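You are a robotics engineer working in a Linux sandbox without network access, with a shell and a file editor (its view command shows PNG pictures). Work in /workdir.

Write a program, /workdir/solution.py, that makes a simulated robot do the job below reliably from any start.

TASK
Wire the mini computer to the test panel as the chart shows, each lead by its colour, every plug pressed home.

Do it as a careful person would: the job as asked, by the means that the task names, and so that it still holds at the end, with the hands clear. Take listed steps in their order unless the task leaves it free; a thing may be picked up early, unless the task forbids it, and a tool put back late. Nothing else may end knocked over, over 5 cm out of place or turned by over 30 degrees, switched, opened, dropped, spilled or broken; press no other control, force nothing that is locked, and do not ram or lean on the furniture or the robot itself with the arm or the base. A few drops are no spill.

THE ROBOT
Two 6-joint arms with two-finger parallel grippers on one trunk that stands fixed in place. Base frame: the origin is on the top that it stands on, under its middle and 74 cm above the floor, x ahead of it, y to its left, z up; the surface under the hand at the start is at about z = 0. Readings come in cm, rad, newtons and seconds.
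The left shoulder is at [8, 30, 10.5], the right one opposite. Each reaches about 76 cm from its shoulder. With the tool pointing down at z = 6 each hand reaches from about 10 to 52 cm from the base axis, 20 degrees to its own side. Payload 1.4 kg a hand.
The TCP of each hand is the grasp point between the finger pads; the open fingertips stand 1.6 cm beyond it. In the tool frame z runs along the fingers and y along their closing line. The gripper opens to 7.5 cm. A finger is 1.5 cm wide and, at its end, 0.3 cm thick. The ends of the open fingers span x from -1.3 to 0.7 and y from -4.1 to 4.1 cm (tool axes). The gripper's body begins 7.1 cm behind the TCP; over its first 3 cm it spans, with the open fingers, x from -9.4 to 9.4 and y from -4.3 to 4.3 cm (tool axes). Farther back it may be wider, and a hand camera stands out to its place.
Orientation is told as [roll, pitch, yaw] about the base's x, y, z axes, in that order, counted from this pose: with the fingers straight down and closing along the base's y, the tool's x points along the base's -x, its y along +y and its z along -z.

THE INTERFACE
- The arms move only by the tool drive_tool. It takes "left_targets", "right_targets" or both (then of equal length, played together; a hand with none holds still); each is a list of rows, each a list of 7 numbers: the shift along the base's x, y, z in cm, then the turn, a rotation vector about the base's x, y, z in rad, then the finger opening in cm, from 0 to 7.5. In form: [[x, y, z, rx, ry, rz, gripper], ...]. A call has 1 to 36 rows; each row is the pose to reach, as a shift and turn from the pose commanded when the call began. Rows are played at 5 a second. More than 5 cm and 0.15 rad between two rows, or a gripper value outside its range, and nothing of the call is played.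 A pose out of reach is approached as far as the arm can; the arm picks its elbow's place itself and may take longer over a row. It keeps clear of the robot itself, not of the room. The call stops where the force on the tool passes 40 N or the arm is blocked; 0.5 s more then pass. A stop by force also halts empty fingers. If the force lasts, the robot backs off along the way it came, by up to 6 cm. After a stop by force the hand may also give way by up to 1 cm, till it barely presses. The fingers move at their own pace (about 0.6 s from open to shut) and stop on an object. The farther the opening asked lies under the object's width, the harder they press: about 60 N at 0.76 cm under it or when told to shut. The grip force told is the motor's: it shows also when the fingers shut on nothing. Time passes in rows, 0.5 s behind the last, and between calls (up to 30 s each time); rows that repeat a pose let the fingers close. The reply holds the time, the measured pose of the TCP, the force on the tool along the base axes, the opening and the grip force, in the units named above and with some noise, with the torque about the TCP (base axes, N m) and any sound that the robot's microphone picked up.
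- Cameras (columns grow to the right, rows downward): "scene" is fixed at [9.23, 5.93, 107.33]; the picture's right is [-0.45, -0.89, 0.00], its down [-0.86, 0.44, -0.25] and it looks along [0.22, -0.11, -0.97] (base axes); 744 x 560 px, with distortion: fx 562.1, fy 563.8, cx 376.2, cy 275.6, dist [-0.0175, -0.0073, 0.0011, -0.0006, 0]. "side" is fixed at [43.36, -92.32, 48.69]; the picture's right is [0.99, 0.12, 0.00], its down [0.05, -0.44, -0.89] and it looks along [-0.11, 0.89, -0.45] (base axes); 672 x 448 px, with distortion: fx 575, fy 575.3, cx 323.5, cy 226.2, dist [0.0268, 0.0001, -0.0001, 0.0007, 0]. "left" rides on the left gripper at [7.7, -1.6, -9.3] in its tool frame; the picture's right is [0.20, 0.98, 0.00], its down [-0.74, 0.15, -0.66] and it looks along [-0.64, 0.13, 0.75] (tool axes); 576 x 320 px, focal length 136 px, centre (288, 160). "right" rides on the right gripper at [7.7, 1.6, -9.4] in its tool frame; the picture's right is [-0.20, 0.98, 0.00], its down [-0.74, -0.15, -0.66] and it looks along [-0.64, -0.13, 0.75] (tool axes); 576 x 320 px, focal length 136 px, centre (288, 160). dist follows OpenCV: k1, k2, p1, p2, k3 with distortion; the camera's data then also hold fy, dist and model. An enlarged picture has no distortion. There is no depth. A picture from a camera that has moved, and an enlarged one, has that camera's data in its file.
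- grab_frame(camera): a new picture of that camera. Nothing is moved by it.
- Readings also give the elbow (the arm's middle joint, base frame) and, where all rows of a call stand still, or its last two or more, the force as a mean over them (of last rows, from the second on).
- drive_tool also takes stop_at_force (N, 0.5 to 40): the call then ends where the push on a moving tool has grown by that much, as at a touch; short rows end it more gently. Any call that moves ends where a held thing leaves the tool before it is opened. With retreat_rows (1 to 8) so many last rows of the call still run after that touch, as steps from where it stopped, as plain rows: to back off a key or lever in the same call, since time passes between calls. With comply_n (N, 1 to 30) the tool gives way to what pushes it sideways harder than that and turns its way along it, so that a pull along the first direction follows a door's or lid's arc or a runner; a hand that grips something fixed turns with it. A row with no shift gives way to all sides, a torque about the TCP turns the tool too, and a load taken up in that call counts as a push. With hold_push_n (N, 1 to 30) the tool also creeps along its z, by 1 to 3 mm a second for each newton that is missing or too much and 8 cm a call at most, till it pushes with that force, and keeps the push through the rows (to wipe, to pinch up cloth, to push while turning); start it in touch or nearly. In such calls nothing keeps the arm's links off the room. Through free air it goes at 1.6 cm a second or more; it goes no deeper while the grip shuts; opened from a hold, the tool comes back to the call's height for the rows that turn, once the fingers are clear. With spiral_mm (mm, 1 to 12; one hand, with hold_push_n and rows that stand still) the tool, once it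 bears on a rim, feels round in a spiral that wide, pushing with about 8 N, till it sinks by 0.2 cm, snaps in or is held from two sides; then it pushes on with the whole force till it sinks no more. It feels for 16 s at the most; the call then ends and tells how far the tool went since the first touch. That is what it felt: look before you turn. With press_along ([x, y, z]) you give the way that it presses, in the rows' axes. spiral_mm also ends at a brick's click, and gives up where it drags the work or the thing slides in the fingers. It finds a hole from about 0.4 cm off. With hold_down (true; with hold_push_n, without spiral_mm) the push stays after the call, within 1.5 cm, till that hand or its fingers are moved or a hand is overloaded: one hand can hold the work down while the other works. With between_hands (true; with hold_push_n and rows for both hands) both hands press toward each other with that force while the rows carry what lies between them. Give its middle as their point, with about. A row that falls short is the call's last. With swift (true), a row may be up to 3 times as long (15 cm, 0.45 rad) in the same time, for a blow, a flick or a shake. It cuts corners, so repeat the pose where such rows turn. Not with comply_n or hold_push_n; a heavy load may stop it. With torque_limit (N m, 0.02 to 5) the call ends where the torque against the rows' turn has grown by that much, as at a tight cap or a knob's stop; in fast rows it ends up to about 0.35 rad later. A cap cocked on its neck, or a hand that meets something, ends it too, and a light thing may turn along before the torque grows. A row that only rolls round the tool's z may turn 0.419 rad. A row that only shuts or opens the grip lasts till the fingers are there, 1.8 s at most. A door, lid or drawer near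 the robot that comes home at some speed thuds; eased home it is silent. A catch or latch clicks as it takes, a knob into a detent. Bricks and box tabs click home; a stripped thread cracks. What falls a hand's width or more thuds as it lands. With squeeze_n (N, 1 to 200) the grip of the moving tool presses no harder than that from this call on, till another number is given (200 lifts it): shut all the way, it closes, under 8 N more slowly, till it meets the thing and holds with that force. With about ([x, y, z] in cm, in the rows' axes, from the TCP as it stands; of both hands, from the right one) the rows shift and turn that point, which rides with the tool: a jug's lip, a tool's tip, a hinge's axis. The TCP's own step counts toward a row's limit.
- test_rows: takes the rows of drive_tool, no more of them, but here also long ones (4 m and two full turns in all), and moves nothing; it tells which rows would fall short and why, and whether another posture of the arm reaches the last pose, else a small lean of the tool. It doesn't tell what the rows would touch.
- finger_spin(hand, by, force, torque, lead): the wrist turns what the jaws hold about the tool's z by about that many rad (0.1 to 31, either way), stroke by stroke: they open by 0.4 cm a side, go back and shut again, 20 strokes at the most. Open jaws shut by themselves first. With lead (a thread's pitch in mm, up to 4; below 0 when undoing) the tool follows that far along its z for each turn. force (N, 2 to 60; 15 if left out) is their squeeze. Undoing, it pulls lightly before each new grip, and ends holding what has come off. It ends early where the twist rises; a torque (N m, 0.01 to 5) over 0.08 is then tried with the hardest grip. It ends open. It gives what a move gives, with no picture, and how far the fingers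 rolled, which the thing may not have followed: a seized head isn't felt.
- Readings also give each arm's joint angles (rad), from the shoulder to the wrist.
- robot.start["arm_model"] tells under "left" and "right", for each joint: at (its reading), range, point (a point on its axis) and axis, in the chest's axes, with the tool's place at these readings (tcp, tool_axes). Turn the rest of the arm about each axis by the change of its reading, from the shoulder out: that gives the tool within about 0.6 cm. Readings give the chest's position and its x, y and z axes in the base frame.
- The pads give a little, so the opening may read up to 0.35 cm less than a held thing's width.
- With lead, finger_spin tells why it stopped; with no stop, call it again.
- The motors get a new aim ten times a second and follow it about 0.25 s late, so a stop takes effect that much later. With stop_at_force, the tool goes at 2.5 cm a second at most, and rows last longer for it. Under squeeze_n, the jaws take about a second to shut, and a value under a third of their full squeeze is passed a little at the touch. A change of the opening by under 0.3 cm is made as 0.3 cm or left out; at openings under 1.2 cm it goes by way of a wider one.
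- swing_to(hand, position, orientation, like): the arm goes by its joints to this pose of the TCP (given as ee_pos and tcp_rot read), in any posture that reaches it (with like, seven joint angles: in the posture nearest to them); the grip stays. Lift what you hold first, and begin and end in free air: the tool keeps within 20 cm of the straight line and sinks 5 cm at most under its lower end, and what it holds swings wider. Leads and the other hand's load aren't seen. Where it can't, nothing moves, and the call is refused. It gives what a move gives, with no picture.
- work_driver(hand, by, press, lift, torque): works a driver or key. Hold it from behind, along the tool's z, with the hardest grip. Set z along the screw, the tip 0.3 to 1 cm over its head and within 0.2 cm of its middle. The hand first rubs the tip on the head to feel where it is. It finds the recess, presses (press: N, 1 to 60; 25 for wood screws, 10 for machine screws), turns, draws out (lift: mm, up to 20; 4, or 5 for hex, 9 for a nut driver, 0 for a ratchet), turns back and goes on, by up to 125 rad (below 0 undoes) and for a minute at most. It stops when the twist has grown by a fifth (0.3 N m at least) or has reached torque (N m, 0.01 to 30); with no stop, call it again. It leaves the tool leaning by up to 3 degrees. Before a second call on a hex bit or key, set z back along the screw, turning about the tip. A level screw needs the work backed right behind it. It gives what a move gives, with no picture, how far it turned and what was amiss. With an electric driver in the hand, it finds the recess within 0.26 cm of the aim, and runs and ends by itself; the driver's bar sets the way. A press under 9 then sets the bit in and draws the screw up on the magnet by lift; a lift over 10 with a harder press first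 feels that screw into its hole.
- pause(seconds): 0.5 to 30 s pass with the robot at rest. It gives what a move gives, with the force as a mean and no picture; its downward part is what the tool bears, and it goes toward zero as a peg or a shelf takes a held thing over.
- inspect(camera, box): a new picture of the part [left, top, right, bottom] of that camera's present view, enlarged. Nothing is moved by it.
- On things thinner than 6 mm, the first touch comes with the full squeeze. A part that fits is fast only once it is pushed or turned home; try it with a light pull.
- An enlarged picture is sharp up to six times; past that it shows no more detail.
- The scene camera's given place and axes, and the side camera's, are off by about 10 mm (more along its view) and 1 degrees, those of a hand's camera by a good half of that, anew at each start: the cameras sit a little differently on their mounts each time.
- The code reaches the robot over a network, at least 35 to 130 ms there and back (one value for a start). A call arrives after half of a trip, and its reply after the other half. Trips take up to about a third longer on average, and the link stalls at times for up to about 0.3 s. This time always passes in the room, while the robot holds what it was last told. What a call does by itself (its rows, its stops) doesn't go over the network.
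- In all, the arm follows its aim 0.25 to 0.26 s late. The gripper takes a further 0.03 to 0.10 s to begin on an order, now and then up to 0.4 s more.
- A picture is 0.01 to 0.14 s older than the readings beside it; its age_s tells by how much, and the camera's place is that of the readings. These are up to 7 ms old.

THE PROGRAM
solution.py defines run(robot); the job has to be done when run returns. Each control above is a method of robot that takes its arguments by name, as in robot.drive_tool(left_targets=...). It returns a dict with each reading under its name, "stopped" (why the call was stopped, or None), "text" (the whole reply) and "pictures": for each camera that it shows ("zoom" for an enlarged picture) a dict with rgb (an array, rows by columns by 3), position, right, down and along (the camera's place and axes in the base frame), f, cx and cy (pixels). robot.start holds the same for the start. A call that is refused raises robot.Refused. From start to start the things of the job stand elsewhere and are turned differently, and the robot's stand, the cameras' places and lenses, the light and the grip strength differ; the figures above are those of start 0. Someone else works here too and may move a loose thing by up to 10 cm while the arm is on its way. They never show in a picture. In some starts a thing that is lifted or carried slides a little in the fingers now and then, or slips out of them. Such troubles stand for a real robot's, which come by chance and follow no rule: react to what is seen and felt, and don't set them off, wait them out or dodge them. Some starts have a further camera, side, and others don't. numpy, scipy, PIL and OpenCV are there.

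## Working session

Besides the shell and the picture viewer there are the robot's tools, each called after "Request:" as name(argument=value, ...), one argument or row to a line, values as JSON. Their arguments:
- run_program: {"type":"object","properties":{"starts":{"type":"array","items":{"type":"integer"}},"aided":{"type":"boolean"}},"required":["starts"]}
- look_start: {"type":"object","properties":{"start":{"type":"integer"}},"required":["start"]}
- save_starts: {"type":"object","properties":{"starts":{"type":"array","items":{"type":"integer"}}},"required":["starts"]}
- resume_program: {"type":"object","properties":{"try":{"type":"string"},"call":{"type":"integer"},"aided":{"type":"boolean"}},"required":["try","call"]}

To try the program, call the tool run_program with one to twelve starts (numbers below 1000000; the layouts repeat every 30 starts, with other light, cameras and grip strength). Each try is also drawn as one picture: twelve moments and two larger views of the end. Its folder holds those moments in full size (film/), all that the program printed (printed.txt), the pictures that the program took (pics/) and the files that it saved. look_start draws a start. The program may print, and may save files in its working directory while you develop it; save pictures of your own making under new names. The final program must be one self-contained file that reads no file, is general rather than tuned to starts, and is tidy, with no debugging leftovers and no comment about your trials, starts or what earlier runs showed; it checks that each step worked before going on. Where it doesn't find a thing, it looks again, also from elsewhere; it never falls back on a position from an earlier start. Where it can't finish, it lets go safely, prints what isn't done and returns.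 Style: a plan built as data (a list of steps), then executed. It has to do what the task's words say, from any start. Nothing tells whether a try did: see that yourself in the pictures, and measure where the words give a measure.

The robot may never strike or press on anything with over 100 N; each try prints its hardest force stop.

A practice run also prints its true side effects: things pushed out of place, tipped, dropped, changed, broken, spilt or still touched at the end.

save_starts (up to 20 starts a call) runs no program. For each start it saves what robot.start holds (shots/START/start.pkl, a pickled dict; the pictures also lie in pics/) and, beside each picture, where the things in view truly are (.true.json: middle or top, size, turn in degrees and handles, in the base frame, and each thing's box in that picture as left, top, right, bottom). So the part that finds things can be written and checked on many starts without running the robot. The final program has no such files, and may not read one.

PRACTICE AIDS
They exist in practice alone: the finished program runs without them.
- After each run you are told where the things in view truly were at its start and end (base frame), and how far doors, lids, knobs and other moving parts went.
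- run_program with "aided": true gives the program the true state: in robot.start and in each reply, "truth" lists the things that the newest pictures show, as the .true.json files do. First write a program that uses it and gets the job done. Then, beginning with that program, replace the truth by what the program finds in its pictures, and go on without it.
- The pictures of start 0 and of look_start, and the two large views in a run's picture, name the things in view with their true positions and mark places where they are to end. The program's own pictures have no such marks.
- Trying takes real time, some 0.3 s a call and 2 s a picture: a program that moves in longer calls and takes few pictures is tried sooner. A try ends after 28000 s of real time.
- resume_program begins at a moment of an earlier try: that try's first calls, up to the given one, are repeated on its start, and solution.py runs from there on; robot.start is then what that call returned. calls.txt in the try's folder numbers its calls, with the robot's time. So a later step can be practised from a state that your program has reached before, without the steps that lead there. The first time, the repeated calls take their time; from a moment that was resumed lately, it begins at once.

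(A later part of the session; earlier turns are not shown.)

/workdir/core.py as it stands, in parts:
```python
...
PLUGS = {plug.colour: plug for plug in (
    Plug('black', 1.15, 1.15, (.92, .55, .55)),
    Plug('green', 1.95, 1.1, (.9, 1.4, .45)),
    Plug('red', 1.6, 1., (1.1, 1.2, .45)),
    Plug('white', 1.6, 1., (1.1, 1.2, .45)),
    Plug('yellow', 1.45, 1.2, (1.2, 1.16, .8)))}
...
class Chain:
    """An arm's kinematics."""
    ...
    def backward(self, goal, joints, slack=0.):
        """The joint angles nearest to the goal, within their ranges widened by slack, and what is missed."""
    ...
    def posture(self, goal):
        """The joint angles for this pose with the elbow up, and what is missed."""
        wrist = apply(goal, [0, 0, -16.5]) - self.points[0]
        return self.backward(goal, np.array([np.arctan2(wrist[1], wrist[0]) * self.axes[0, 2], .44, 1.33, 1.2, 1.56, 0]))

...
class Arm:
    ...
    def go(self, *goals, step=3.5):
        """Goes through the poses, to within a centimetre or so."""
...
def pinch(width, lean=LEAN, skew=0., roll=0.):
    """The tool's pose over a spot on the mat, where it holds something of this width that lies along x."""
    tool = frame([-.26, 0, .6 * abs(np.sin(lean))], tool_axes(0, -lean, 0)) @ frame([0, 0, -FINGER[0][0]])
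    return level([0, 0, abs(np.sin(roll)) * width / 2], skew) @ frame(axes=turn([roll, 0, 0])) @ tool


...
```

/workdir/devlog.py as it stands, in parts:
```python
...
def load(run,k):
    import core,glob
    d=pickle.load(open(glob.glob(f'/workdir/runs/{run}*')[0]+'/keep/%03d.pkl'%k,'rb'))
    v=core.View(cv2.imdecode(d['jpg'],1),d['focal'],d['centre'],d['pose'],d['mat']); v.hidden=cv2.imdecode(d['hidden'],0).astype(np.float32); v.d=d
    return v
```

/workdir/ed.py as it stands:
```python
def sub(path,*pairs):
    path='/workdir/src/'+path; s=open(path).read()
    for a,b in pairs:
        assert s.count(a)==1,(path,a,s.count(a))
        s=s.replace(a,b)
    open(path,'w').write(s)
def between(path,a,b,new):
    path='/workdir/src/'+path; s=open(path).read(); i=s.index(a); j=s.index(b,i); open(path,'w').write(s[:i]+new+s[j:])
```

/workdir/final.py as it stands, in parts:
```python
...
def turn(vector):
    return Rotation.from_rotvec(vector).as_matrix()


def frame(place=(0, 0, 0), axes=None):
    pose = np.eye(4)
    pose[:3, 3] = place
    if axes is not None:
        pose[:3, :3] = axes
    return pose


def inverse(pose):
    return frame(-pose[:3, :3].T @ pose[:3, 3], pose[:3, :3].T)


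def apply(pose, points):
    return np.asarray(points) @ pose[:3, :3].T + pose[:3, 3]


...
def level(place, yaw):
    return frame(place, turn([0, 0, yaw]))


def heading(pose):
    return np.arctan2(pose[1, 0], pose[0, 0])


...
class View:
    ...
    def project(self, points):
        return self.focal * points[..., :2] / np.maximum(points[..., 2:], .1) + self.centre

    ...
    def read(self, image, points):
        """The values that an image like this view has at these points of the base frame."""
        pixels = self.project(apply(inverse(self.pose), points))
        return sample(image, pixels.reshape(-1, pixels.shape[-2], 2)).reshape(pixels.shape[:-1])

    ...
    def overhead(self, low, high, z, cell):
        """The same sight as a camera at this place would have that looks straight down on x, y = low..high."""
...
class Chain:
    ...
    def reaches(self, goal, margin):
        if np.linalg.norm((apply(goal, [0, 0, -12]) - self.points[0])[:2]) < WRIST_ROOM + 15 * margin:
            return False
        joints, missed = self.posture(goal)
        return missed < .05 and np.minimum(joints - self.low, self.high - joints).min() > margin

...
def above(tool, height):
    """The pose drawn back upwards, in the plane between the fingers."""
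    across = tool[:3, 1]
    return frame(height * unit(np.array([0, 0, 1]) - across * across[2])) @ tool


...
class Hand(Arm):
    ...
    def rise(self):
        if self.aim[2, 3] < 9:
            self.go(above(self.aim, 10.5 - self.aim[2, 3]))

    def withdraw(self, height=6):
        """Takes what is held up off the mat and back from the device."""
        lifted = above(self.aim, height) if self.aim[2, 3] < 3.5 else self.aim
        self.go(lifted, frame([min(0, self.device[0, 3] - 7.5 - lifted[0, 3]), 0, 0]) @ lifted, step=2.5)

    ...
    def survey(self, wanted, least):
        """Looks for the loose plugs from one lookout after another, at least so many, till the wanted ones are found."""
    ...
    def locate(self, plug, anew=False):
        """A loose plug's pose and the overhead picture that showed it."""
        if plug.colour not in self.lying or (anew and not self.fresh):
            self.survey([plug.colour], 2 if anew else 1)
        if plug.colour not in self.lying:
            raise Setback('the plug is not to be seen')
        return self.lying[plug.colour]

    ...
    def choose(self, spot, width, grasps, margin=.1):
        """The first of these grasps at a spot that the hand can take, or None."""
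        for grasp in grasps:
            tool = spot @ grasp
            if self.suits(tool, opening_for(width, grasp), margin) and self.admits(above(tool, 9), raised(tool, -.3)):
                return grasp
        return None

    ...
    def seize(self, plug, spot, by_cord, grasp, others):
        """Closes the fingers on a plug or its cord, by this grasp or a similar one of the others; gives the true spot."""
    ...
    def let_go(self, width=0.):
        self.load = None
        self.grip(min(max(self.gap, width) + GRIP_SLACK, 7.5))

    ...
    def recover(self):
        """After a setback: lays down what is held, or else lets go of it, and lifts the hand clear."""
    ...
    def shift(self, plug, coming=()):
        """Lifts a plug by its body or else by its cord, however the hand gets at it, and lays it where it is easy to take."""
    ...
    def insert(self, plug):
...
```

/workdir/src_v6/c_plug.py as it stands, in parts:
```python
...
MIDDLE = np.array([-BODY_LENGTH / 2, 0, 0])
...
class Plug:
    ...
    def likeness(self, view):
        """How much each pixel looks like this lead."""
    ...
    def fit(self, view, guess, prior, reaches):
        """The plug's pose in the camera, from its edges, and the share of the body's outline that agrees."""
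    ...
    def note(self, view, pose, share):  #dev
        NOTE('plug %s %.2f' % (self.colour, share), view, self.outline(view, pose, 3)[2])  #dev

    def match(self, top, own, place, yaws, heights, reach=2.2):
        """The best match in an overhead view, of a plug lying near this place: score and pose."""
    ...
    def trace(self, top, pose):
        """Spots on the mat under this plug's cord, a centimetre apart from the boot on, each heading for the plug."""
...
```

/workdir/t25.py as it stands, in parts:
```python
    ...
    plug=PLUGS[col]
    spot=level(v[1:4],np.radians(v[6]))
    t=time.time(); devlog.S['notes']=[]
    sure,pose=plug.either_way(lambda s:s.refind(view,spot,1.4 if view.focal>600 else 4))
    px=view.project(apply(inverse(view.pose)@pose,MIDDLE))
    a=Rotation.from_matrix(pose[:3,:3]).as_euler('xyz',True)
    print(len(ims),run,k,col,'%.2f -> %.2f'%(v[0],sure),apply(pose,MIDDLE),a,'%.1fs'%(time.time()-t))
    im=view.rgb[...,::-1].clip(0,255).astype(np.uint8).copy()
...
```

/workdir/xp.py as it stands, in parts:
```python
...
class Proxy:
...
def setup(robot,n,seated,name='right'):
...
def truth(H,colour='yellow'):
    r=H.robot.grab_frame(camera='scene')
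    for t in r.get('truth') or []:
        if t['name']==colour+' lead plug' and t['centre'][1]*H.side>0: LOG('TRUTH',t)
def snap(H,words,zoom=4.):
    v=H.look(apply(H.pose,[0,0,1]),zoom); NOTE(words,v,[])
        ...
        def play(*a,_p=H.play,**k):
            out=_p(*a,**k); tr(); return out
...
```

View /workdir/v/a.png

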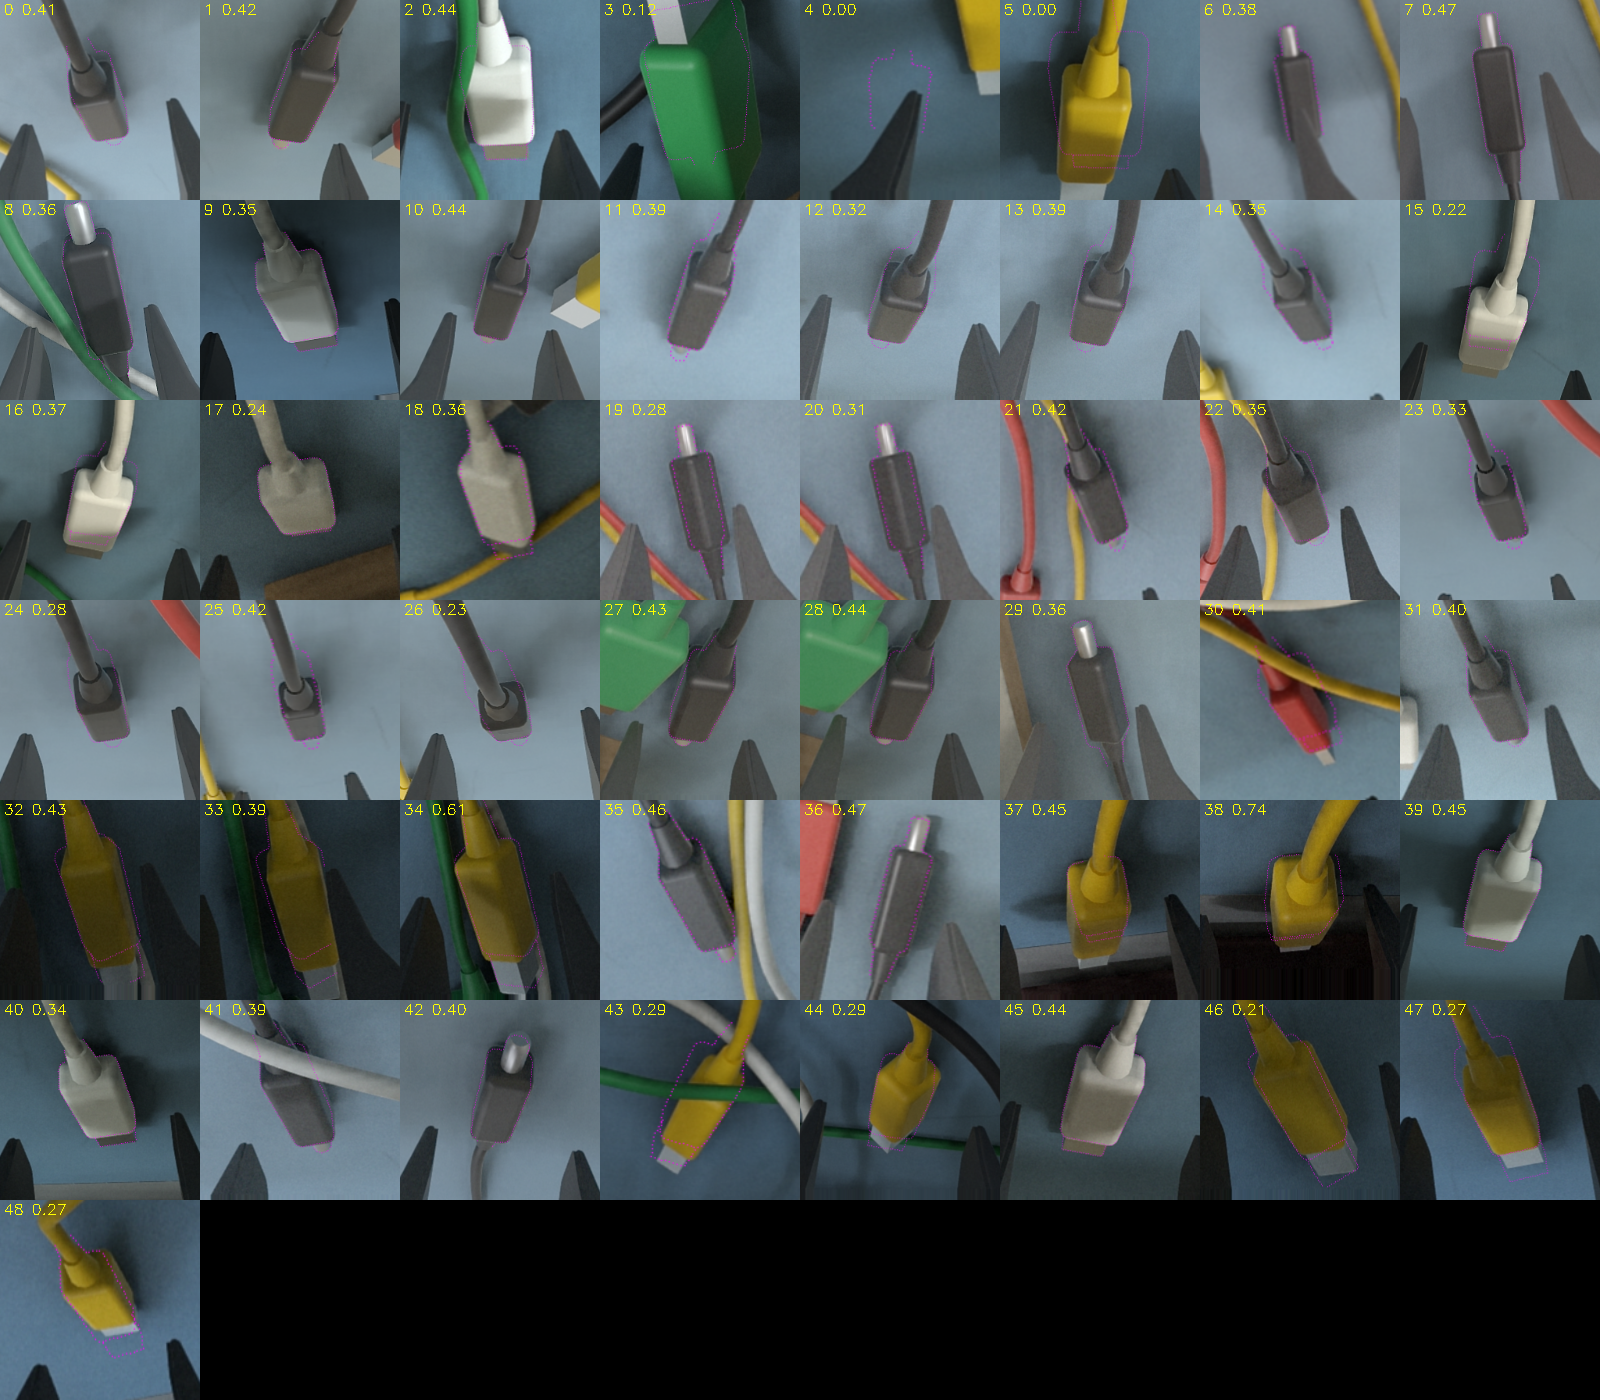

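```bash
cd /workdir && cat > /tmp/e.py <<'E'
from ed import *
between('c_plug.py','    def refind(self, view, spot, reach):','    def trace(','''    def lowest(self, pose):
        return apply(pose, np.concatenate(self.parts[:2]))[:, 2].min()

    def tilted(self, view, pose, roll, pitch):
        """The pose of a plug that is seen at the same place and rests on the same ground, but rolled and nose down."""
        turned = pose @ frame(MIDDLE, turn([0, pitch, 0]) @ turn([roll, 0, 0])) @ frame(-MIDDLE)
        sight = view.pose[:3, 3] - apply(pose, MIDDLE)
        return frame(sight * (self.lowest(pose) - self.lowest(turned)) / sight[2]) @ turned

    def refind(self, view, spot, reach):
        """From a close view: how sure it is that the plug lies within reach of the spot, and its pose, less any roll."""
        guess, yaws = spot @ inverse(self.underside), heading(spot) + np.arange(-3, 4) * .1
        middle, eye = apply(guess, MIDDLE), view.pose[:3, 3]
        place = (middle + (middle - eye) * (middle[2] - self.height / 2) / (eye[2] - middle[2]))[:2]
        top = view.overhead(place - 7 - reach, place + 7 + reach, self.height / 2, .08)

        def settle(guess, loose):
            pose, share = self.fit(view, inverse(view.pose) @ guess, [1, 1, *loose, .1], (8, 6, 4, 3, 2, 2))
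            return share, view.pose @ pose

        share, free, firm = 0., [1, .05, .05], [.005, .003, .003]
        if not self.glossy:
            score, guess = self.match(top, self.likeness(top), place, yaws, self.height / 2 + np.arange(-.4, .9, .4), reach)
            share, pose = settle(guess, free)
        if share < .76:             # a poorer fit is no guide to height and tilt
            ground = self.lowest(spot @ inverse(self.underside))
            score, guess = self.match(top, self.likeness(top), place, yaws, [ground + self.height / 2], reach)
            share, pose = settle(guess, firm)
        if share < .6:              # its cord may hold it up askew
            askew, tilted = max((settle(self.tilted(view, guess, roll, pitch), firm if self.glossy else [.3, .1, .05])
                                 for roll in (0, .4, -.4, .75, -.75) for pitch in (0, .15, .3, .45)), key=lambda fit: fit[0])
            if askew > max(share + .15, .6):
                share, pose = askew, tilted
        self.note(view, inverse(view.pose) @ pose, share)  #dev
        self.raw = pose, share, score  #dev
        unrolled = frame(MIDDLE, turn([-np.arctan2(pose[2, 1], pose[2, 2]), 0, 0])) @ frame(-MIDDLE)
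        return score * min(1, share / .7), pose @ unrolled

''')
E
PYTHONPATH=. python3 /tmp/e.py && python3 build.py && python3 - <<'E'
s=open('t25.py').read()
s=s.replace("    px=view.project(apply(inverse(view.pose)@pose,MIDDLE))","    if abs(plug.raw[2]*min(1,plug.raw[1]/.7)-sure)>1e-6: plug=plug.on_side\n    pose=plug.raw[0]\n    px=view.project(apply(inverse(view.pose)@pose,MIDDLE))")
s=s.replace("a,'%.1fs'","a,'share %.2f score %.2f'%plug.raw[1:],'%.1fs'")
s=s.replace("spot=level(v[1:4]","spot=level([*v[1:3],0]")
open('t25.py','w').write(s)
E
python3 t25.py | cut -d' ' -f1,4-
```

```text
0 black 0.41 -> 0.68 [ 24.35 -33.64   0.72] [  -0.11    8.39 -103.4 ] share 0.65 score 0.73 0.6s
1 black 0.43 -> 0.42 [31.83 38.86  0.58] [-0.03 -0.26 98.68] share 0.36 score 0.82 0.6s
2 white 0.45 -> 0.70 [29.03 19.53  0.73] [-5.66 -0.49 91.24] share 0.63 score 0.78 1.5s
3 green 0.13 -> 0.62 [34.81 20.63  2.37] [ 60.5   20.98 140.61] share 0.77 score 0.62 1.6s
4 green 0.41 -> 0.00 [25.05 32.25  0.55] [-0.    0.   78.14] share 0.00 score 0.19 0.6s
5 green 0.15 -> 0.00 [21.44 26.85  0.55] [ -0.   -0.  102.4] share 0.00 score 0.04 0.7s
6 black 0.39 -> 0.38 [ 18.89 -26.24   0.57] [ -0.14   0.   -90.6 ] share 0.48 score 0.56 0.5s
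7 black 0.39 -> 0.46 [ 18.37 -26.06   0.57] [  0.69  -0.04 -92.79] share 0.38 score 0.83 0.6s
8 black 0.37 -> 0.37 [ 30.13 -26.05   0.57] [   0.63    0.04 -113.94] share 0.36 score 0.71 0.7s
9 white 0.36 -> 0.35 [ 33.7  -38.54   0.51] [  0.97  -0.42 -89.42] share 0.95 score 0.35 0.8s
10 black 0.42 -> 0.41 [25.84 25.11  0.57] [ 0.4  -0.04 84.26] share 0.36 score 0.80 0.5s
11 black 0.39 -> 0.39 [29.57 24.02  0.57] [ 0.    0.1  68.31] share 0.37 score 0.73 0.6s
12 black 0.32 -> 0.32 [29.61 24.05  0.57] [-0.03  0.31 66.31] share 0.32 score 0.71 0.6s
13 black 0.40 -> 0.70 [32.68 24.31  0.73] [ 0.33  8.77 49.9 ] share 0.68 score 0.73 0.6s
14 black 0.34 -> 0.35 [ 31.18 -34.48   0.58] [  0.06   0.01 -72.72] share 0.36 score 0.67 0.6s
15 white 0.23 -> 0.16 [30.41 14.51  0.5 ] [-0.16 -0.06 59.91] share 0.18 score 0.65 1.4s
16 white 0.35 -> 0.74 [31.34 14.67  0.48] [ 6.05  7.97 48.73] share 0.68 score 0.76 1.3s
17 white 0.22 -> 0.08 [ 34.17 -34.29   0.51] [  0.05  -0.04 -30.3 ] share 0.25 score 0.23 1.3s
18 white 0.37 -> 0.66 [ 28.35 -36.88   0.87] [ 28.97   2.75 -21.95] share 0.92 score 0.66 1.5s
19 black 0.27 -> 0.76 [ 17.58 -25.78   0.97] [ -42.75    9.56 -133.28] share 0.92 score 0.76 0.8s
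20 black 0.31 -> 0.75 [ 17.57 -25.78   0.97] [ -42.75    9.62 -133.38] share 0.93 score 0.75 0.6s
21 black 0.45 -> 0.76 [ 27.26 -33.98   0.85] [-23.3    7.44 -98.93] share 0.71 score 0.76 0.6s
22 black 0.37 -> 0.70 [ 27.27 -34.03   0.84] [-23.22   7.19 -98.99] share 0.66 score 0.75 0.6s
23 black 0.37 -> 0.33 [ 28.17 -34.58   0.57] [ -0.06   0.   -78.64] share 0.32 score 0.73 0.6s
24 black 0.27 -> 0.28 [ 28.05 -34.59   0.57] [  0.02   0.01 -78.24] share 0.28 score 0.71 0.6s
25 black 0.42 -> 0.69 [ 25.08 -33.75   0.73] [ -0.41  17.28 -83.39] share 0.75 score 0.69 0.6s
26 black 0.21 -> 0.23 [ 24.86 -33.49   0.57] [  0.1    0.05 -77.33] share 0.25 score 0.65 0.6s
27 black 0.44 -> 0.43 [32.54 24.46  0.58] [-0.02 -0.32 24.05] share 0.35 score 0.85 0.5s
28 black 0.43 -> 0.42 [32.55 24.5   0.58] [-0.   -0.12 24.01] share 0.35 score 0.85 0.6s
29 black 0.36 -> 0.36 [ 33.25 -31.     0.57] [  0.02  -0.08 -81.41] share 0.39 score 0.63 0.7s
30 red 0.40 -> 0.59 [ 20.94 -33.5    0.83] [ -4.     2.69 -97.34] share 0.75 score 0.66 1.3s
31 black 0.40 -> 0.40 [ 34.28 -33.42   0.57] [  0.08   0.33 -79.18] share 0.39 score 0.72 0.6s
32 yellow 0.45 -> 0.79 [ 33.93 -33.44   1.71] [-59.68   1.17 -88.27] share 0.77 score 0.79 0.8s
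33 yellow 0.42 -> 0.72 [ 34.25 -33.34   1.79] [-60.47   3.01 -84.56] share 0.76 score 0.72 1.5s
34 yellow 0.30 -> 0.77 [ 34.38 -33.33   1.5 ] [-56.06  -0.07 -85.74] share 0.91 score 0.77 0.8s
35 black 0.42 -> 0.64 [ 25.82 -30.26   0.79] [-42.93  -0.33 -86.62] share 0.61 score 0.74 0.6s
36 black 0.39 -> 0.79 [16.09 20.01  0.86] [-23.18   8.11  86.87] share 0.73 score 0.79 0.6s
37 yellow 0.43 -> 0.70 [ 33.93 -44.23   0.97] [ -1.12  -1.95 -85.  ] share 0.73 score 0.78 1.4s
38 yellow 0.36 -> 0.62 [ 35.68 -46.61   0.96] [ -0.85  -1.41 -73.54] share 0.86 score 0.68 0.8s
39 white 0.45 -> 0.45 [29.21 24.79  0.51] [ 1.35 -0.7  83.88] share 0.95 score 0.45 0.8s
40 white 0.35 -> 0.35 [ 34.   -40.41   0.67] [  0.38  -0.47 -75.02] share 0.77 score 0.35 0.8s
41 black 0.40 -> 0.39 [ 25.45 -30.63   0.58] [  0.01  -0.01 -85.74] share 0.42 score 0.66 0.6s
42 black 0.43 -> 0.40 [21.01 32.24  0.58] [ 0.05  0.18 97.18] share 0.35 score 0.79 0.7s
43 yellow 0.29 -> 0.66 [25.62  7.37  1.06] [-65.85   7.6   -5.3 ] share 0.88 score 0.66 1.4s
44 yellow 0.32 -> 0.75 [26.22 15.37  0.8 ] [-49.47   2.84   1.26] share 0.98 score 0.75 0.7s
45 white 0.44 -> 0.44 [33.94 29.09  0.26] [ 5.32  0.97 76.92] share 0.89 score 0.44 0.8s
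46 yellow 0.23 -> 0.83 [ 27.25 -39.27   1.57] [ 32.96  10.06 -64.13] share 0.93 score 0.83 0.8s
47 yellow 0.29 -> 0.83 [ 26.02 -37.92   1.57] [  1.74  16.98 -82.44] share 0.73 score 0.83 0.8s
48 yellow 0.26 -> 0.71 [ 29.09 -40.36   1.6 ] [  2.72  18.56 -93.83] share 0.77 score 0.71 1.4s
```

View /workdir/v/a.png

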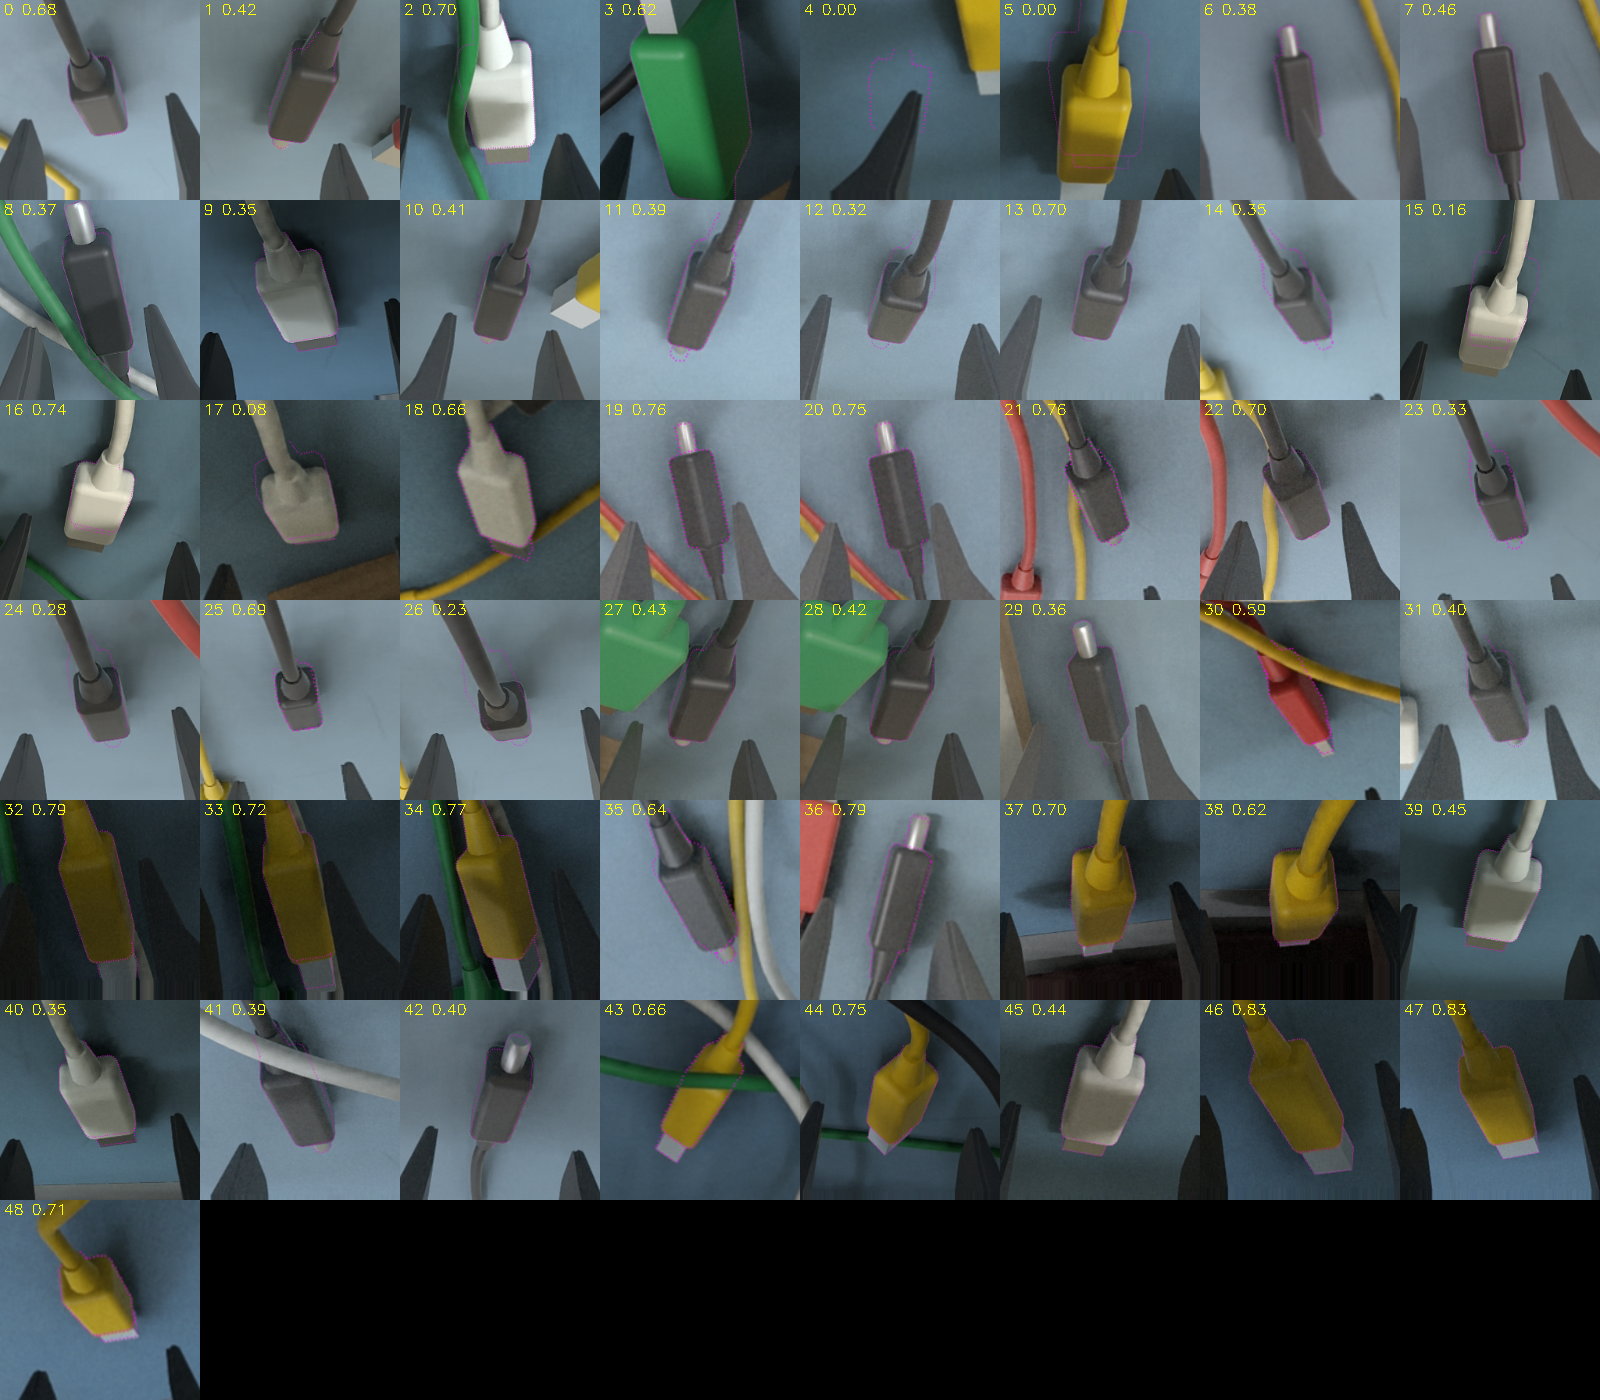

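```bash
cd /workdir && cat > /tmp/e.py <<'E'
from ed import *
sub('c_plug.py',("if askew > max(share + .15, .6):","if askew > max(share + .15, .45 if self.glossy else .6):"),
("return score * min(1, share / .7), pose @ unrolled","return max(score * min(1, share / .7), share - .35), pose @ unrolled"))
E
PYTHONPATH=. python3 /tmp/e.py && python3 build.py && sed -i 's/if abs(plug.raw\[2\]\*min(1,plug.raw\[1\]\/.7)-sure)>1e-6/if abs(max(plug.raw[2]*min(1,plug.raw[1]\/.7),plug.raw[1]-.35)-sure)>1e-6/' t25.py && python3 t25.py | cut -d' ' -f1,4- | grep black
```

```text
0 black 0.41 -> 0.68 [ 24.35 -33.64   0.72] [  -0.11    8.39 -103.4 ] share 0.65 score 0.73 0.6s
1 black 0.43 -> 0.42 [31.83 38.86  0.58] [-0.03 -0.26 98.68] share 0.36 score 0.82 0.6s
6 black 0.39 -> 0.38 [ 18.89 -26.24   0.57] [ -0.14   0.   -90.6 ] share 0.48 score 0.56 0.6s
7 black 0.39 -> 0.46 [ 18.37 -26.06   0.57] [  0.69  -0.04 -92.79] share 0.38 score 0.83 0.7s
8 black 0.37 -> 0.37 [ 30.13 -26.05   0.57] [   0.63    0.04 -113.94] share 0.36 score 0.71 0.7s
10 black 0.42 -> 0.41 [25.84 25.11  0.57] [ 0.4  -0.04 84.26] share 0.36 score 0.80 0.5s
11 black 0.39 -> 0.59 [29.6  24.    0.74] [ 0.17  8.74 69.35] share 0.57 score 0.73 0.6s
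12 black 0.32 -> 0.54 [29.71 24.14  0.7 ] [ 0.46  9.17 69.06] share 0.54 score 0.71 0.5s
13 black 0.40 -> 0.70 [32.68 24.31  0.73] [ 0.33  8.77 49.9 ] share 0.68 score 0.73 0.6s
14 black 0.34 -> 0.57 [ 31.29 -34.6    0.8 ] [ -1.48  16.98 -77.72] share 0.59 score 0.67 0.6s
19 black 0.27 -> 0.76 [ 17.58 -25.78   0.97] [ -42.75    9.56 -133.28] share 0.92 score 0.76 0.6s
20 black 0.31 -> 0.75 [ 17.57 -25.78   0.97] [ -42.75    9.62 -133.38] share 0.93 score 0.75 0.6s
21 black 0.45 -> 0.76 [ 27.26 -33.98   0.85] [-23.3    7.44 -98.93] share 0.71 score 0.76 0.6s
22 black 0.37 -> 0.70 [ 27.27 -34.03   0.84] [-23.22   7.19 -98.99] share 0.66 score 0.75 0.6s
23 black 0.37 -> 0.56 [ 28.21 -34.62   0.73] [ -0.23   8.69 -80.19] share 0.54 score 0.73 0.6s
24 black 0.27 -> 0.54 [ 28.08 -34.48   0.82] [ -0.84  17.09 -80.93] share 0.53 score 0.71 0.6s
25 black 0.42 -> 0.69 [ 25.08 -33.75   0.73] [ -0.41  17.28 -83.39] share 0.75 score 0.69 0.6s
26 black 0.21 -> 0.23 [ 24.86 -33.49   0.57] [  0.1    0.05 -77.33] share 0.25 score 0.65 0.6s
27 black 0.44 -> 0.43 [32.54 24.46  0.58] [-0.02 -0.32 24.05] share 0.35 score 0.85 0.6s
28 black 0.43 -> 0.42 [32.55 24.5   0.58] [-0.   -0.12 24.01] share 0.35 score 0.85 0.6s
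29 black 0.36 -> 0.54 [ 33.27 -31.57   0.68] [ 43.03  -0.74 -80.64] share 0.59 score 0.63 0.7s
31 black 0.40 -> 0.40 [ 34.28 -33.42   0.57] [  0.08   0.33 -79.18] share 0.39 score 0.72 0.6s
35 black 0.42 -> 0.64 [ 25.82 -30.26   0.79] [-42.93  -0.33 -86.62] share 0.61 score 0.74 0.6s
36 black 0.39 -> 0.79 [16.09 20.01  0.86] [-23.18   8.11  86.87] share 0.73 score 0.79 0.6s
41 black 0.40 -> 0.39 [ 25.45 -30.63   0.58] [  0.01  -0.01 -85.74] share 0.42 score 0.66 0.6s
42 black 0.43 -> 0.40 [21.01 32.24  0.58] [ 0.05  0.18 97.18] share 0.35 score 0.79 0.7s
```

Request:
resume_program(
  try="038_start62",
  call=465,
  aided=true,
)

```text
start 62: the program ran to its end; ended at 889 s after 39 calls; force stops 0; side effects: none; picture: runs/040_start62/film.png
truly, at the start (base frame, cm): black test lead middle [23.0, 2.0, 0.3]; black lead plug middle [20.8, 34.2, 0.6], turned 4.0 degrees; black lead plug middle [25.3, -30.3, 0.6], turned -176.0 degrees; green test lead middle [35.0, -6.4, 0.3]; green lead plug middle [35.4, 25.1, 0.6], turned 12.0 degrees; green lead plug middle [31.6, -38.0, 0.6], turned 175.0 degrees; red test lead middle [16.3, -9.9, 0.2]; red lead plug middle [15.8, 22.6, 0.5], turned 1.0 degrees; red lead plug middle [16.9, -42.3, 0.5], turned -179.0 degrees; white test lead middle [32.1, -11.8, 0.4]; white lead plug middle [30.2, 20.6, 0.5], turned 5.0 degrees; white lead plug middle [35.5, -44.0, 0.5], turned -174.0 degrees; yellow test lead middle [34.8, 1.5, 0.3]; yellow lead plug middle [31.7, 33.6, 0.6], turned 3.0 degrees; yellow lead plug middle [35.4, -30.7, 0.6], turned 178.0 degrees; wiring chart middle [61.3, -12.8, 17.9], turned -91.0 degrees
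truly, at the end (base frame, cm): black test lead middle [26.1, 1.5, 1.6]; black lead plug middle [38.9, 23.0, 4.6], turned -90.0 degrees; black lead plug middle [38.9, -20.0, 4.5], turned -90.0 degrees; green test lead middle [26.4, -3.1, 1.5]; green lead plug middle [38.9, 19.0, 4.5], turned -90.0 degrees; green lead plug middle [38.9, -24.0, 4.6], turned -90.0 degrees; red test lead middle [22.1, -8.4, 1.1]; red lead plug middle [39.0, 14.9, 4.5], turned -89.0 degrees; red lead plug middle [16.7, -39.8, 0.5], turned 178.0 degrees; white test lead middle [27.3, -11.5, 1.7]; white lead plug middle [39.0, 11.0, 4.6], turned -89.0 degrees; white lead plug middle [39.0, -28.0, 4.6], turned -89.0 degrees; yellow test lead middle [27.9, -12.2, 2.2]; yellow lead plug middle [39.0, 7.0, 4.6], turned -89.0 degrees; yellow lead plug middle [39.0, -36.0, 4.5], turned 90.0 degrees; thumb nut middle [25.2, -52.3, 1.6], turned 180.0 degrees
```

```bash
cd /workdir && R=$(ls runs | tail -1); echo $R; grep -E "TRUTH|TEST|missed|SETBACK|STOP|grip|tip|held|DONE|lying|corner|ONSIDE|SHIFT" runs/$R/out.txt | cut -c1-160 | head -70
```

```text
040_start62
TRUTH {'name': 'yellow lead plug', 'centre': [25.9, -37.1, 1.2], 'size': [1.4, 1.2, 5.4], 'yaw': 8.0, 'tilt': 71, 'foot_top_z': [-0.2, 2.7]}
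lying 0.782 [ 26.29 -37.03   1.22] [ -0.    17.12 -82.35]
lying 0.821 [ 25.94 -37.41   1.02] [ -0.    16.28 -82.3 ]
grip -0.11 [ 0.1  -0.02  0.24]
held 0.884 [-0.09 -0.   -0.1  -0.14 -0.12 -0.43]
corner 0.0 -0.648
tip [-0.87  0.04  0.   -0.12  0.17  0.24]
tip [-0.    0.04 -0.09  0.06  0.13  0.11]
tip [ 0.14  0.11 -0.06  0.08 -0.1   0.33]
STOP stopped in row 12 (right hand): the arm was blocked; the commanded pose is now the measured one
tip [ 1.17  0.25 -0.03  0.2  -1.88  0.72]
DONE yellow snap
TRUTH {'name': 'yellow lead plug', 'centre': [39.0, -36.0, 4.5], 'size': [1.4, 1.2, 5.4], 'yaw': 90.0, 'tilt': 92, 'foot_top_z': [3.8, 5.2]}
```

```bash
cd /workdir && cat > t26.py <<'E'
import pickle,numpy as np
from core import *
np.set_printoptions(precision=2,suppress=True,linewidth=200)
st=pickle.load(open('shots/62/start.pkl','rb'))
C=Chain(st,'right'); side=-1
def most(spot,way,lean):
    j,m=C.posture(spot@pinch(1.2,lean)); low=99
    if m>.3: return -1,0
    for r in np.arange(0,2.7,.1):
        tool=spot@frame(axes=turn([way*r,0,0]))@pinch(1.2,lean)
        j,m=C.backward(tool,j)
        w=apply(tool,[0,0,-12])
        if m>.3 or np.linalg.norm((w-C.points[0])[:2])<15: break
        low=min(low,apply(tool,[0,0,-16.5])[2])
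    return round((r-.1)*57),low
for lean in (0.,.46):
  print('lean',lean)
  for x in (24,28,32):
    for y in (12,20,28,36,42):
        print(x,y,' | '.join('%4d %4d'%tuple(most(level([x,side*y,10],side*h),w,lean)[0] for w in (1,-1)) for h in (-.4,0,.4,.8,1.2,1.6)))
E
python3 t26.py
```

```text
lean 0.0
24 12   74   29 |   86   17 |   57   11 |   46   11 |   63   17 |   -1   -1
24 20   51   40 |   74   29 |   34   17 |   23   17 |   23   17 |   17   17
24 28   34   63 |   51   40 |   68   29 |   11   23 |   11   17 |   11   17
24 36   23   29 |   34   63 |   51   46 |   68   29 |   23   23 |   17   17
24 42   17   34 |   23   80 |   40   57 |   63   40 |   80   23 |   34   17
28 12   68   29 |   86   17 |   86   11 |   68   11 |   68   11 |   -1   -1
28 20   51   46 |   74   29 |   86   17 |   46   17 |   40   11 |   51   17
28 28   34   68 |   51   46 |   74   29 |   51   17 |   29   17 |   29   17
28 36   23   80 |   34   63 |   57   40 |   80   23 |   51   17 |   34   17
28 42   17   86 |   23   80 |   40   57 |   68   34 |   86   17 |   63   17
32 12   63   29 |   86   11 |   86   11 |   74   11 |   68   11 |   -1   -1
32 20   46   51 |   74   23 |   86   17 |   80   11 |   68   11 |   68   11
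32 28   29   68 |   51   46 |   80   23 |   86   17 |   57   11 |   51   11
32 36   17   86 |   34   63 |   63   34 |   80   23 |   86   17 |   57   11
32 42   17   86 |   23   80 |   46   51 |   74   23 |   86   17 |   80   11
lean 0.46
24 12   86   51 |   40   34 |   46   17 |   68    6 |   -1   -1 |   -1   -1
24 20   -6   -6 |    0   46 |   11   29 |   23   17 |   11    6 |   -1   -1
24 28   -6   -6 |   -6   -6 |   -6   -6 |    0   29 |   11   11 |    6    0
24 36   -6   -6 |   -6   -6 |   -6   -6 |   -6   -6 |    0   29 |   11   17
24 42   23   17 |   40   11 |   63   11 |    6   57 |   11   40 |   17   23
28 12   86   57 |   86   34 |   68   23 |   68   11 |    0    0 |   -1   -1
28 20   74   74 |   86   51 |   29   29 |   34   17 |   51    6 |   -1   -1
28 28   57   17 |   74   68 |   11   46 |   17   29 |   29   17 |   23    6
28 36   40   17 |   57   80 |   80   63 |   17   46 |   23   29 |   34   17
28 42   29   34 |   46   86 |   68   80 |   86   57 |   40   34 |   40   23
32 12   86   68 |   86   40 |   74   23 |   68   11 |   17    0 |   -1   -1
32 20   74   80 |   86   51 |   74   34 |   63   17 |   68    6 |   -1   -1
32 28   57   86 |   80   68 |   86   46 |   46   29 |   51   17 |   40    6
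32 36   40   86 |   63   86 |   86   68 |   86   40 |   51   23 |   63   11
32 42   29   74 |   51   86 |   74   80 |   86   51 |   80   34 |   68   17
```

```bash
cd /workdir && cat >> xp.py <<'E'
def roll_path(H,base,hold,way):
    j,m=H.chain.posture(base@hold); out=[]
    if m>.1 or not H.chain.reaches(base@hold,.05): return out
    for r in np.arange(0,1.55,.1):
        tool=base@frame(axes=turn([way*r,0,0]))@hold
        j,m=H.chain.backward(tool,j)
        if m>.3 or np.linalg.norm((apply(tool,[0,0,-12])-H.chain.points[0])[:2])<15.5: break
        out.append(j)
    return out
def roll_test(H,way,height=9,final=.5):
    plug,hold=H.load
    here=H.pose@inverse(hold)
    bases=[level([H.device[0,3]-b,here[1,3]+dy,height],H.side*h) for b in (7,9,11) for dy in (0,-4,4,-8,8) for h in (-.4,0,.4,.8,1.2)]
    base=max(bases,key=lambda b: len(roll_path(H,b,hold,way))-.1*np.linalg.norm((b-here)[:2,3]))
    js=roll_path(H,base,hold,way)
    LOG('TEST',way,len(js),base[:3,3],heading(base))
    H.withdraw(); H.go(base@hold)
    H.play(js+js[-1:]*3); snap(H,'far',2.)
    k=int(final*10)
    H.play(js[k:][::-1])
    tool=frame([0,0,.6+.9-height])@base@frame(axes=turn([way*final,0,0]))@hold
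    j,m=H.chain.backward(tool,js[k]); LOG('TEST down',m)
    H.play([j,j],2.); H.let_go(1.6)
    j,m=H.chain.backward(above(tool,5),j); H.play([j]); H.rise(); snap(H,'after',3.)
def roll_series(H,ways):
    plug=PLUGS['yellow']
    for way in ways:
        try:
            H.survey(['yellow'],1)
            spot=H.locate(plug)[0]@plug.underside
            grasps=[pinch(plug.width,l,s) for l in (.46,.3,.1) for s in (0,.15,-.15)]
            g=H.choose(spot,plug.width,grasps)
            if g is None: H.shift(plug); continue
            spot=H.seize(plug,spot,False,g,grasps)
            LOG('TEST gap',H.gap,'FLAT' if H.gap>1.25 else 'SIDE')
            if way: roll_test(H,way)
        except Setback as s:
            LOG('SETBACK',s); H.recover()
        truth(H)
E
cat > solution.py <<'E'
import sys; sys.path.insert(0,'/workdir')
from xp import *
def run(robot):
    H=setup(robot,62,['black','green','white'])
    roll_series(H,[1,1,1,1,-1,-1,-1,-1,0])
E
```

```text
(no output)
```

Request:
resume_program(
  try="030_start62",
  call=410,
  aided=true,
)

```text
start 62: the program ran to its end; ended at 1039 s after 205 calls; force stops 1, the hardest at 40 N; side effects: bench yellow lead b is still touched; picture: runs/041_start62/film.png
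truly, at the start (base frame, cm): black test lead middle [23.0, 2.0, 0.3]; black lead plug middle [20.8, 34.2, 0.6], turned 4.0 degrees; black lead plug middle [25.3, -30.3, 0.6], turned -176.0 degrees; green test lead middle [35.0, -6.4, 0.3]; green lead plug middle [35.4, 25.1, 0.6], turned 12.0 degrees; green lead plug middle [31.6, -38.0, 0.6], turned 175.0 degrees; red test lead middle [16.3, -9.9, 0.2]; red lead plug middle [15.8, 22.6, 0.5], turned 1.0 degrees; red lead plug middle [16.9, -42.3, 0.5], turned -179.0 degrees; white test lead middle [32.1, -11.8, 0.4]; white lead plug middle [30.2, 20.6, 0.5], turned 5.0 degrees; white lead plug middle [35.5, -44.0, 0.5], turned -174.0 degrees; yellow test lead middle [34.8, 1.5, 0.3]; yellow lead plug middle [31.7, 33.6, 0.6], turned 3.0 degrees; yellow lead plug middle [35.4, -30.7, 0.6], turned 178.0 degrees; wiring chart middle [61.3, -12.8, 17.9], turned -91.0 degrees
truly, at the end (base frame, cm): black test lead middle [26.1, 1.5, 1.6]; black lead plug middle [38.9, 23.0, 4.6], turned -90.0 degrees; black lead plug middle [38.9, -20.0, 4.5], turned -90.0 degrees; green test lead middle [26.4, -3.1, 1.5]; green lead plug middle [38.9, 19.0, 4.5], turned -90.0 degrees; green lead plug middle [38.9, -24.0, 4.6], turned -90.0 degrees; red test lead middle [22.0, -8.3, 1.1]; red lead plug middle [39.0, 14.9, 4.6], turned -89.0 degrees; red lead plug middle [16.7, -39.6, 0.5], turned 178.0 degrees; white test lead middle [27.9, -12.1, 1.8]; white lead plug middle [39.0, 11.0, 4.6], turned -89.0 degrees; white lead plug middle [39.0, -28.0, 4.6], turned -89.0 degrees; yellow test lead middle [26.4, -16.3, 1.2]; yellow lead plug middle [39.0, 7.0, 4.6], turned -88.0 degrees; yellow lead plug middle [30.4, -45.3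, 0.8], turned 5.0 degrees; thumb nut middle [25.2, -52.3, 1.6], turned 180.0 degrees
```

```bash
cd /workdir && R=$(ls runs | tail -1); echo $R; grep -E "TRUTH|TEST|missed|SETBACK|STOP|lying|ONSIDE|SHIFT|after" runs/$R/out.txt | cut -c1-160 | head -70
```

```text
041_start62
lying 0.779 [ 26.49 -38.85   0.84] [  0.     3.11 -90.54]
lying 0.676 [ 26.26 -39.21   0.36] [ -0.    -1.4  -89.66]
TEST gap 1.12 SIDE
TEST 1 16 [ 29.56 -41.14   9.  ] -0.8
TEST down 0.0
  note 6 after keep 7
TRUTH {'name': 'yellow lead plug', 'centre': [28.8, -39.9, 0.7], 'size': [1.4, 1.2, 5.4], 'yaw': -154.0, 'tilt': 90, 'foot_top_z': [0.0, 1.4]}
lying 0.824 [ 29.05 -40.96  -0.  ] [  0.    -0.05 -56.78]
lying 0.787 [ 28.64 -40.41   0.56] [  0.    -3.48 -55.65]
TEST gap 1.15 SIDE
TEST 1 16 [ 29.56 -41.98   9.  ] -0.8
TEST down 0.0
  note 12 after keep 12
TRUTH {'name': 'yellow lead plug', 'centre': [28.8, -40.5, 0.7], 'size': [1.4, 1.2, 5.4], 'yaw': -154.0, 'tilt': 90, 'foot_top_z': [0.0, 1.4]}
lying 0.754 [ 29.   -41.59  -0.  ] [  0.    -0.03 -59.95]
lying 0.777 [ 28.93 -41.75   0.12] [ -0.     2.23 -59.81]
STOP stopped in row 5 (right hand): the force on the tool passed its limit at 40 N (the readings are from after the stop); the commanded pose is now the measure
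TEST gap 1.15 SIDE
TEST 1 16 [ 29.56 -43.45   9.  ] -0.8
TEST down 0.0
  note 17 after keep 17
TRUTH {'name': 'yellow lead plug', 'centre': [28.3, -41.3, 0.7], 'size': [1.4, 1.2, 5.4], 'yaw': -158.0, 'tilt': 90, 'foot_top_z': [0.0, 1.4]}
lying 0.759 [ 28.52 -42.35  -0.  ] [ -0.    -0.06 -67.43]
lying 0.785 [ 28.28 -41.69   0.53] [  0.    -2.24 -66.72]
TEST gap 1.15 SIDE
TEST 1 16 [ 29.56 -43.45   9.  ] -0.8
TEST down 0.0
  note 23 after keep 22
TRUTH {'name': 'yellow lead plug', 'centre': [28.8, -41.9, 0.7], 'size': [1.4, 1.2, 5.4], 'yaw': -152.0, 'tilt': 90, 'foot_top_z': [0.0, 1.4]}
lying 0.755 [ 28.87 -42.55   0.56] [  0.    -3.67 -60.83]
lying 0.771 [ 28.67 -42.23   0.77] [ -0.    -1.57 -61.36]
TEST gap 1.15 SIDE
TEST -1 16 [ 31.56 -43.92   9.  ] 0.0
TEST down 0.0
  note 30 after keep 27
TRUTH {'name': 'yellow lead plug', 'centre': [30.2, -44.2, 0.9], 'size': [1.4, 1.2, 5.4], 'yaw': -119.0, 'tilt': 90, 'foot_top_z': [0.0, 1.8]}
lying 0.874 [ 29.72 -45.11   1.14] [  0.   -2.4 -30. ]
lying 0.771 [ 29.53 -45.04   1.19] [  0.    -2.04 -29.91]
TEST gap 1.15 SIDE
TEST -1 16 [ 31.56 -46.     9.  ] 0.0
TEST down 0.0
  note 35 after keep 32
TRUTH {'name': 'yellow lead plug', 'centre': [30.3, -45.3, 0.9], 'size': [1.4, 1.2, 5.4], 'yaw': -115.0, 'tilt': 90, 'foot_top_z': [0.0, 1.9]}
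lying 0.864 [ 29.7  -46.23   1.29] [  0.    -1.25 -26.61]
lying 0.782 [ 29.53 -46.17   1.3 ] [  0.    -0.81 -26.56]
SETBACK the fingers did not close on the lead alone
TRUTH {'name': 'yellow lead plug', 'centre': [30.3, -45.3, 0.9], 'size': [1.4, 1.2, 5.4], 'yaw': -115.0, 'tilt': 90, 'foot_top_z': [0.0, 1.9]}
lying 0.861 [ 29.8  -46.32   1.14] [ -0.    -2.15 -26.54]
lying 0.802 [ 29.58 -46.22   1.22] [  0.    -2.14 -26.26]
SETBACK the fingers did not close on the lead alone
TRUTH {'name': 'yellow lead plug', 'centre': [30.3, -45.3, 0.9], 'size': [1.4, 1.2, 5.4], 'yaw': -115.0, 'tilt': 90, 'foot_top_z': [0.0, 1.9]}
lying 0.846 [ 29.54 -45.79   1.63] [  0.     2.53 -29.24]
lying 0.732 [ 29.68 -46.13   1.17] [ -0.    -1.47 -26.71]
TEST gap 1.12 SIDE
TRUTH {'name': 'yellow lead plug', 'centre': [30.4, -45.3, 0.8], 'size': [1.4, 1.2, 5.4], 'yaw': 5.0, 'tilt': 93, 'foot_top_z': [0.0, 1.7]}
```

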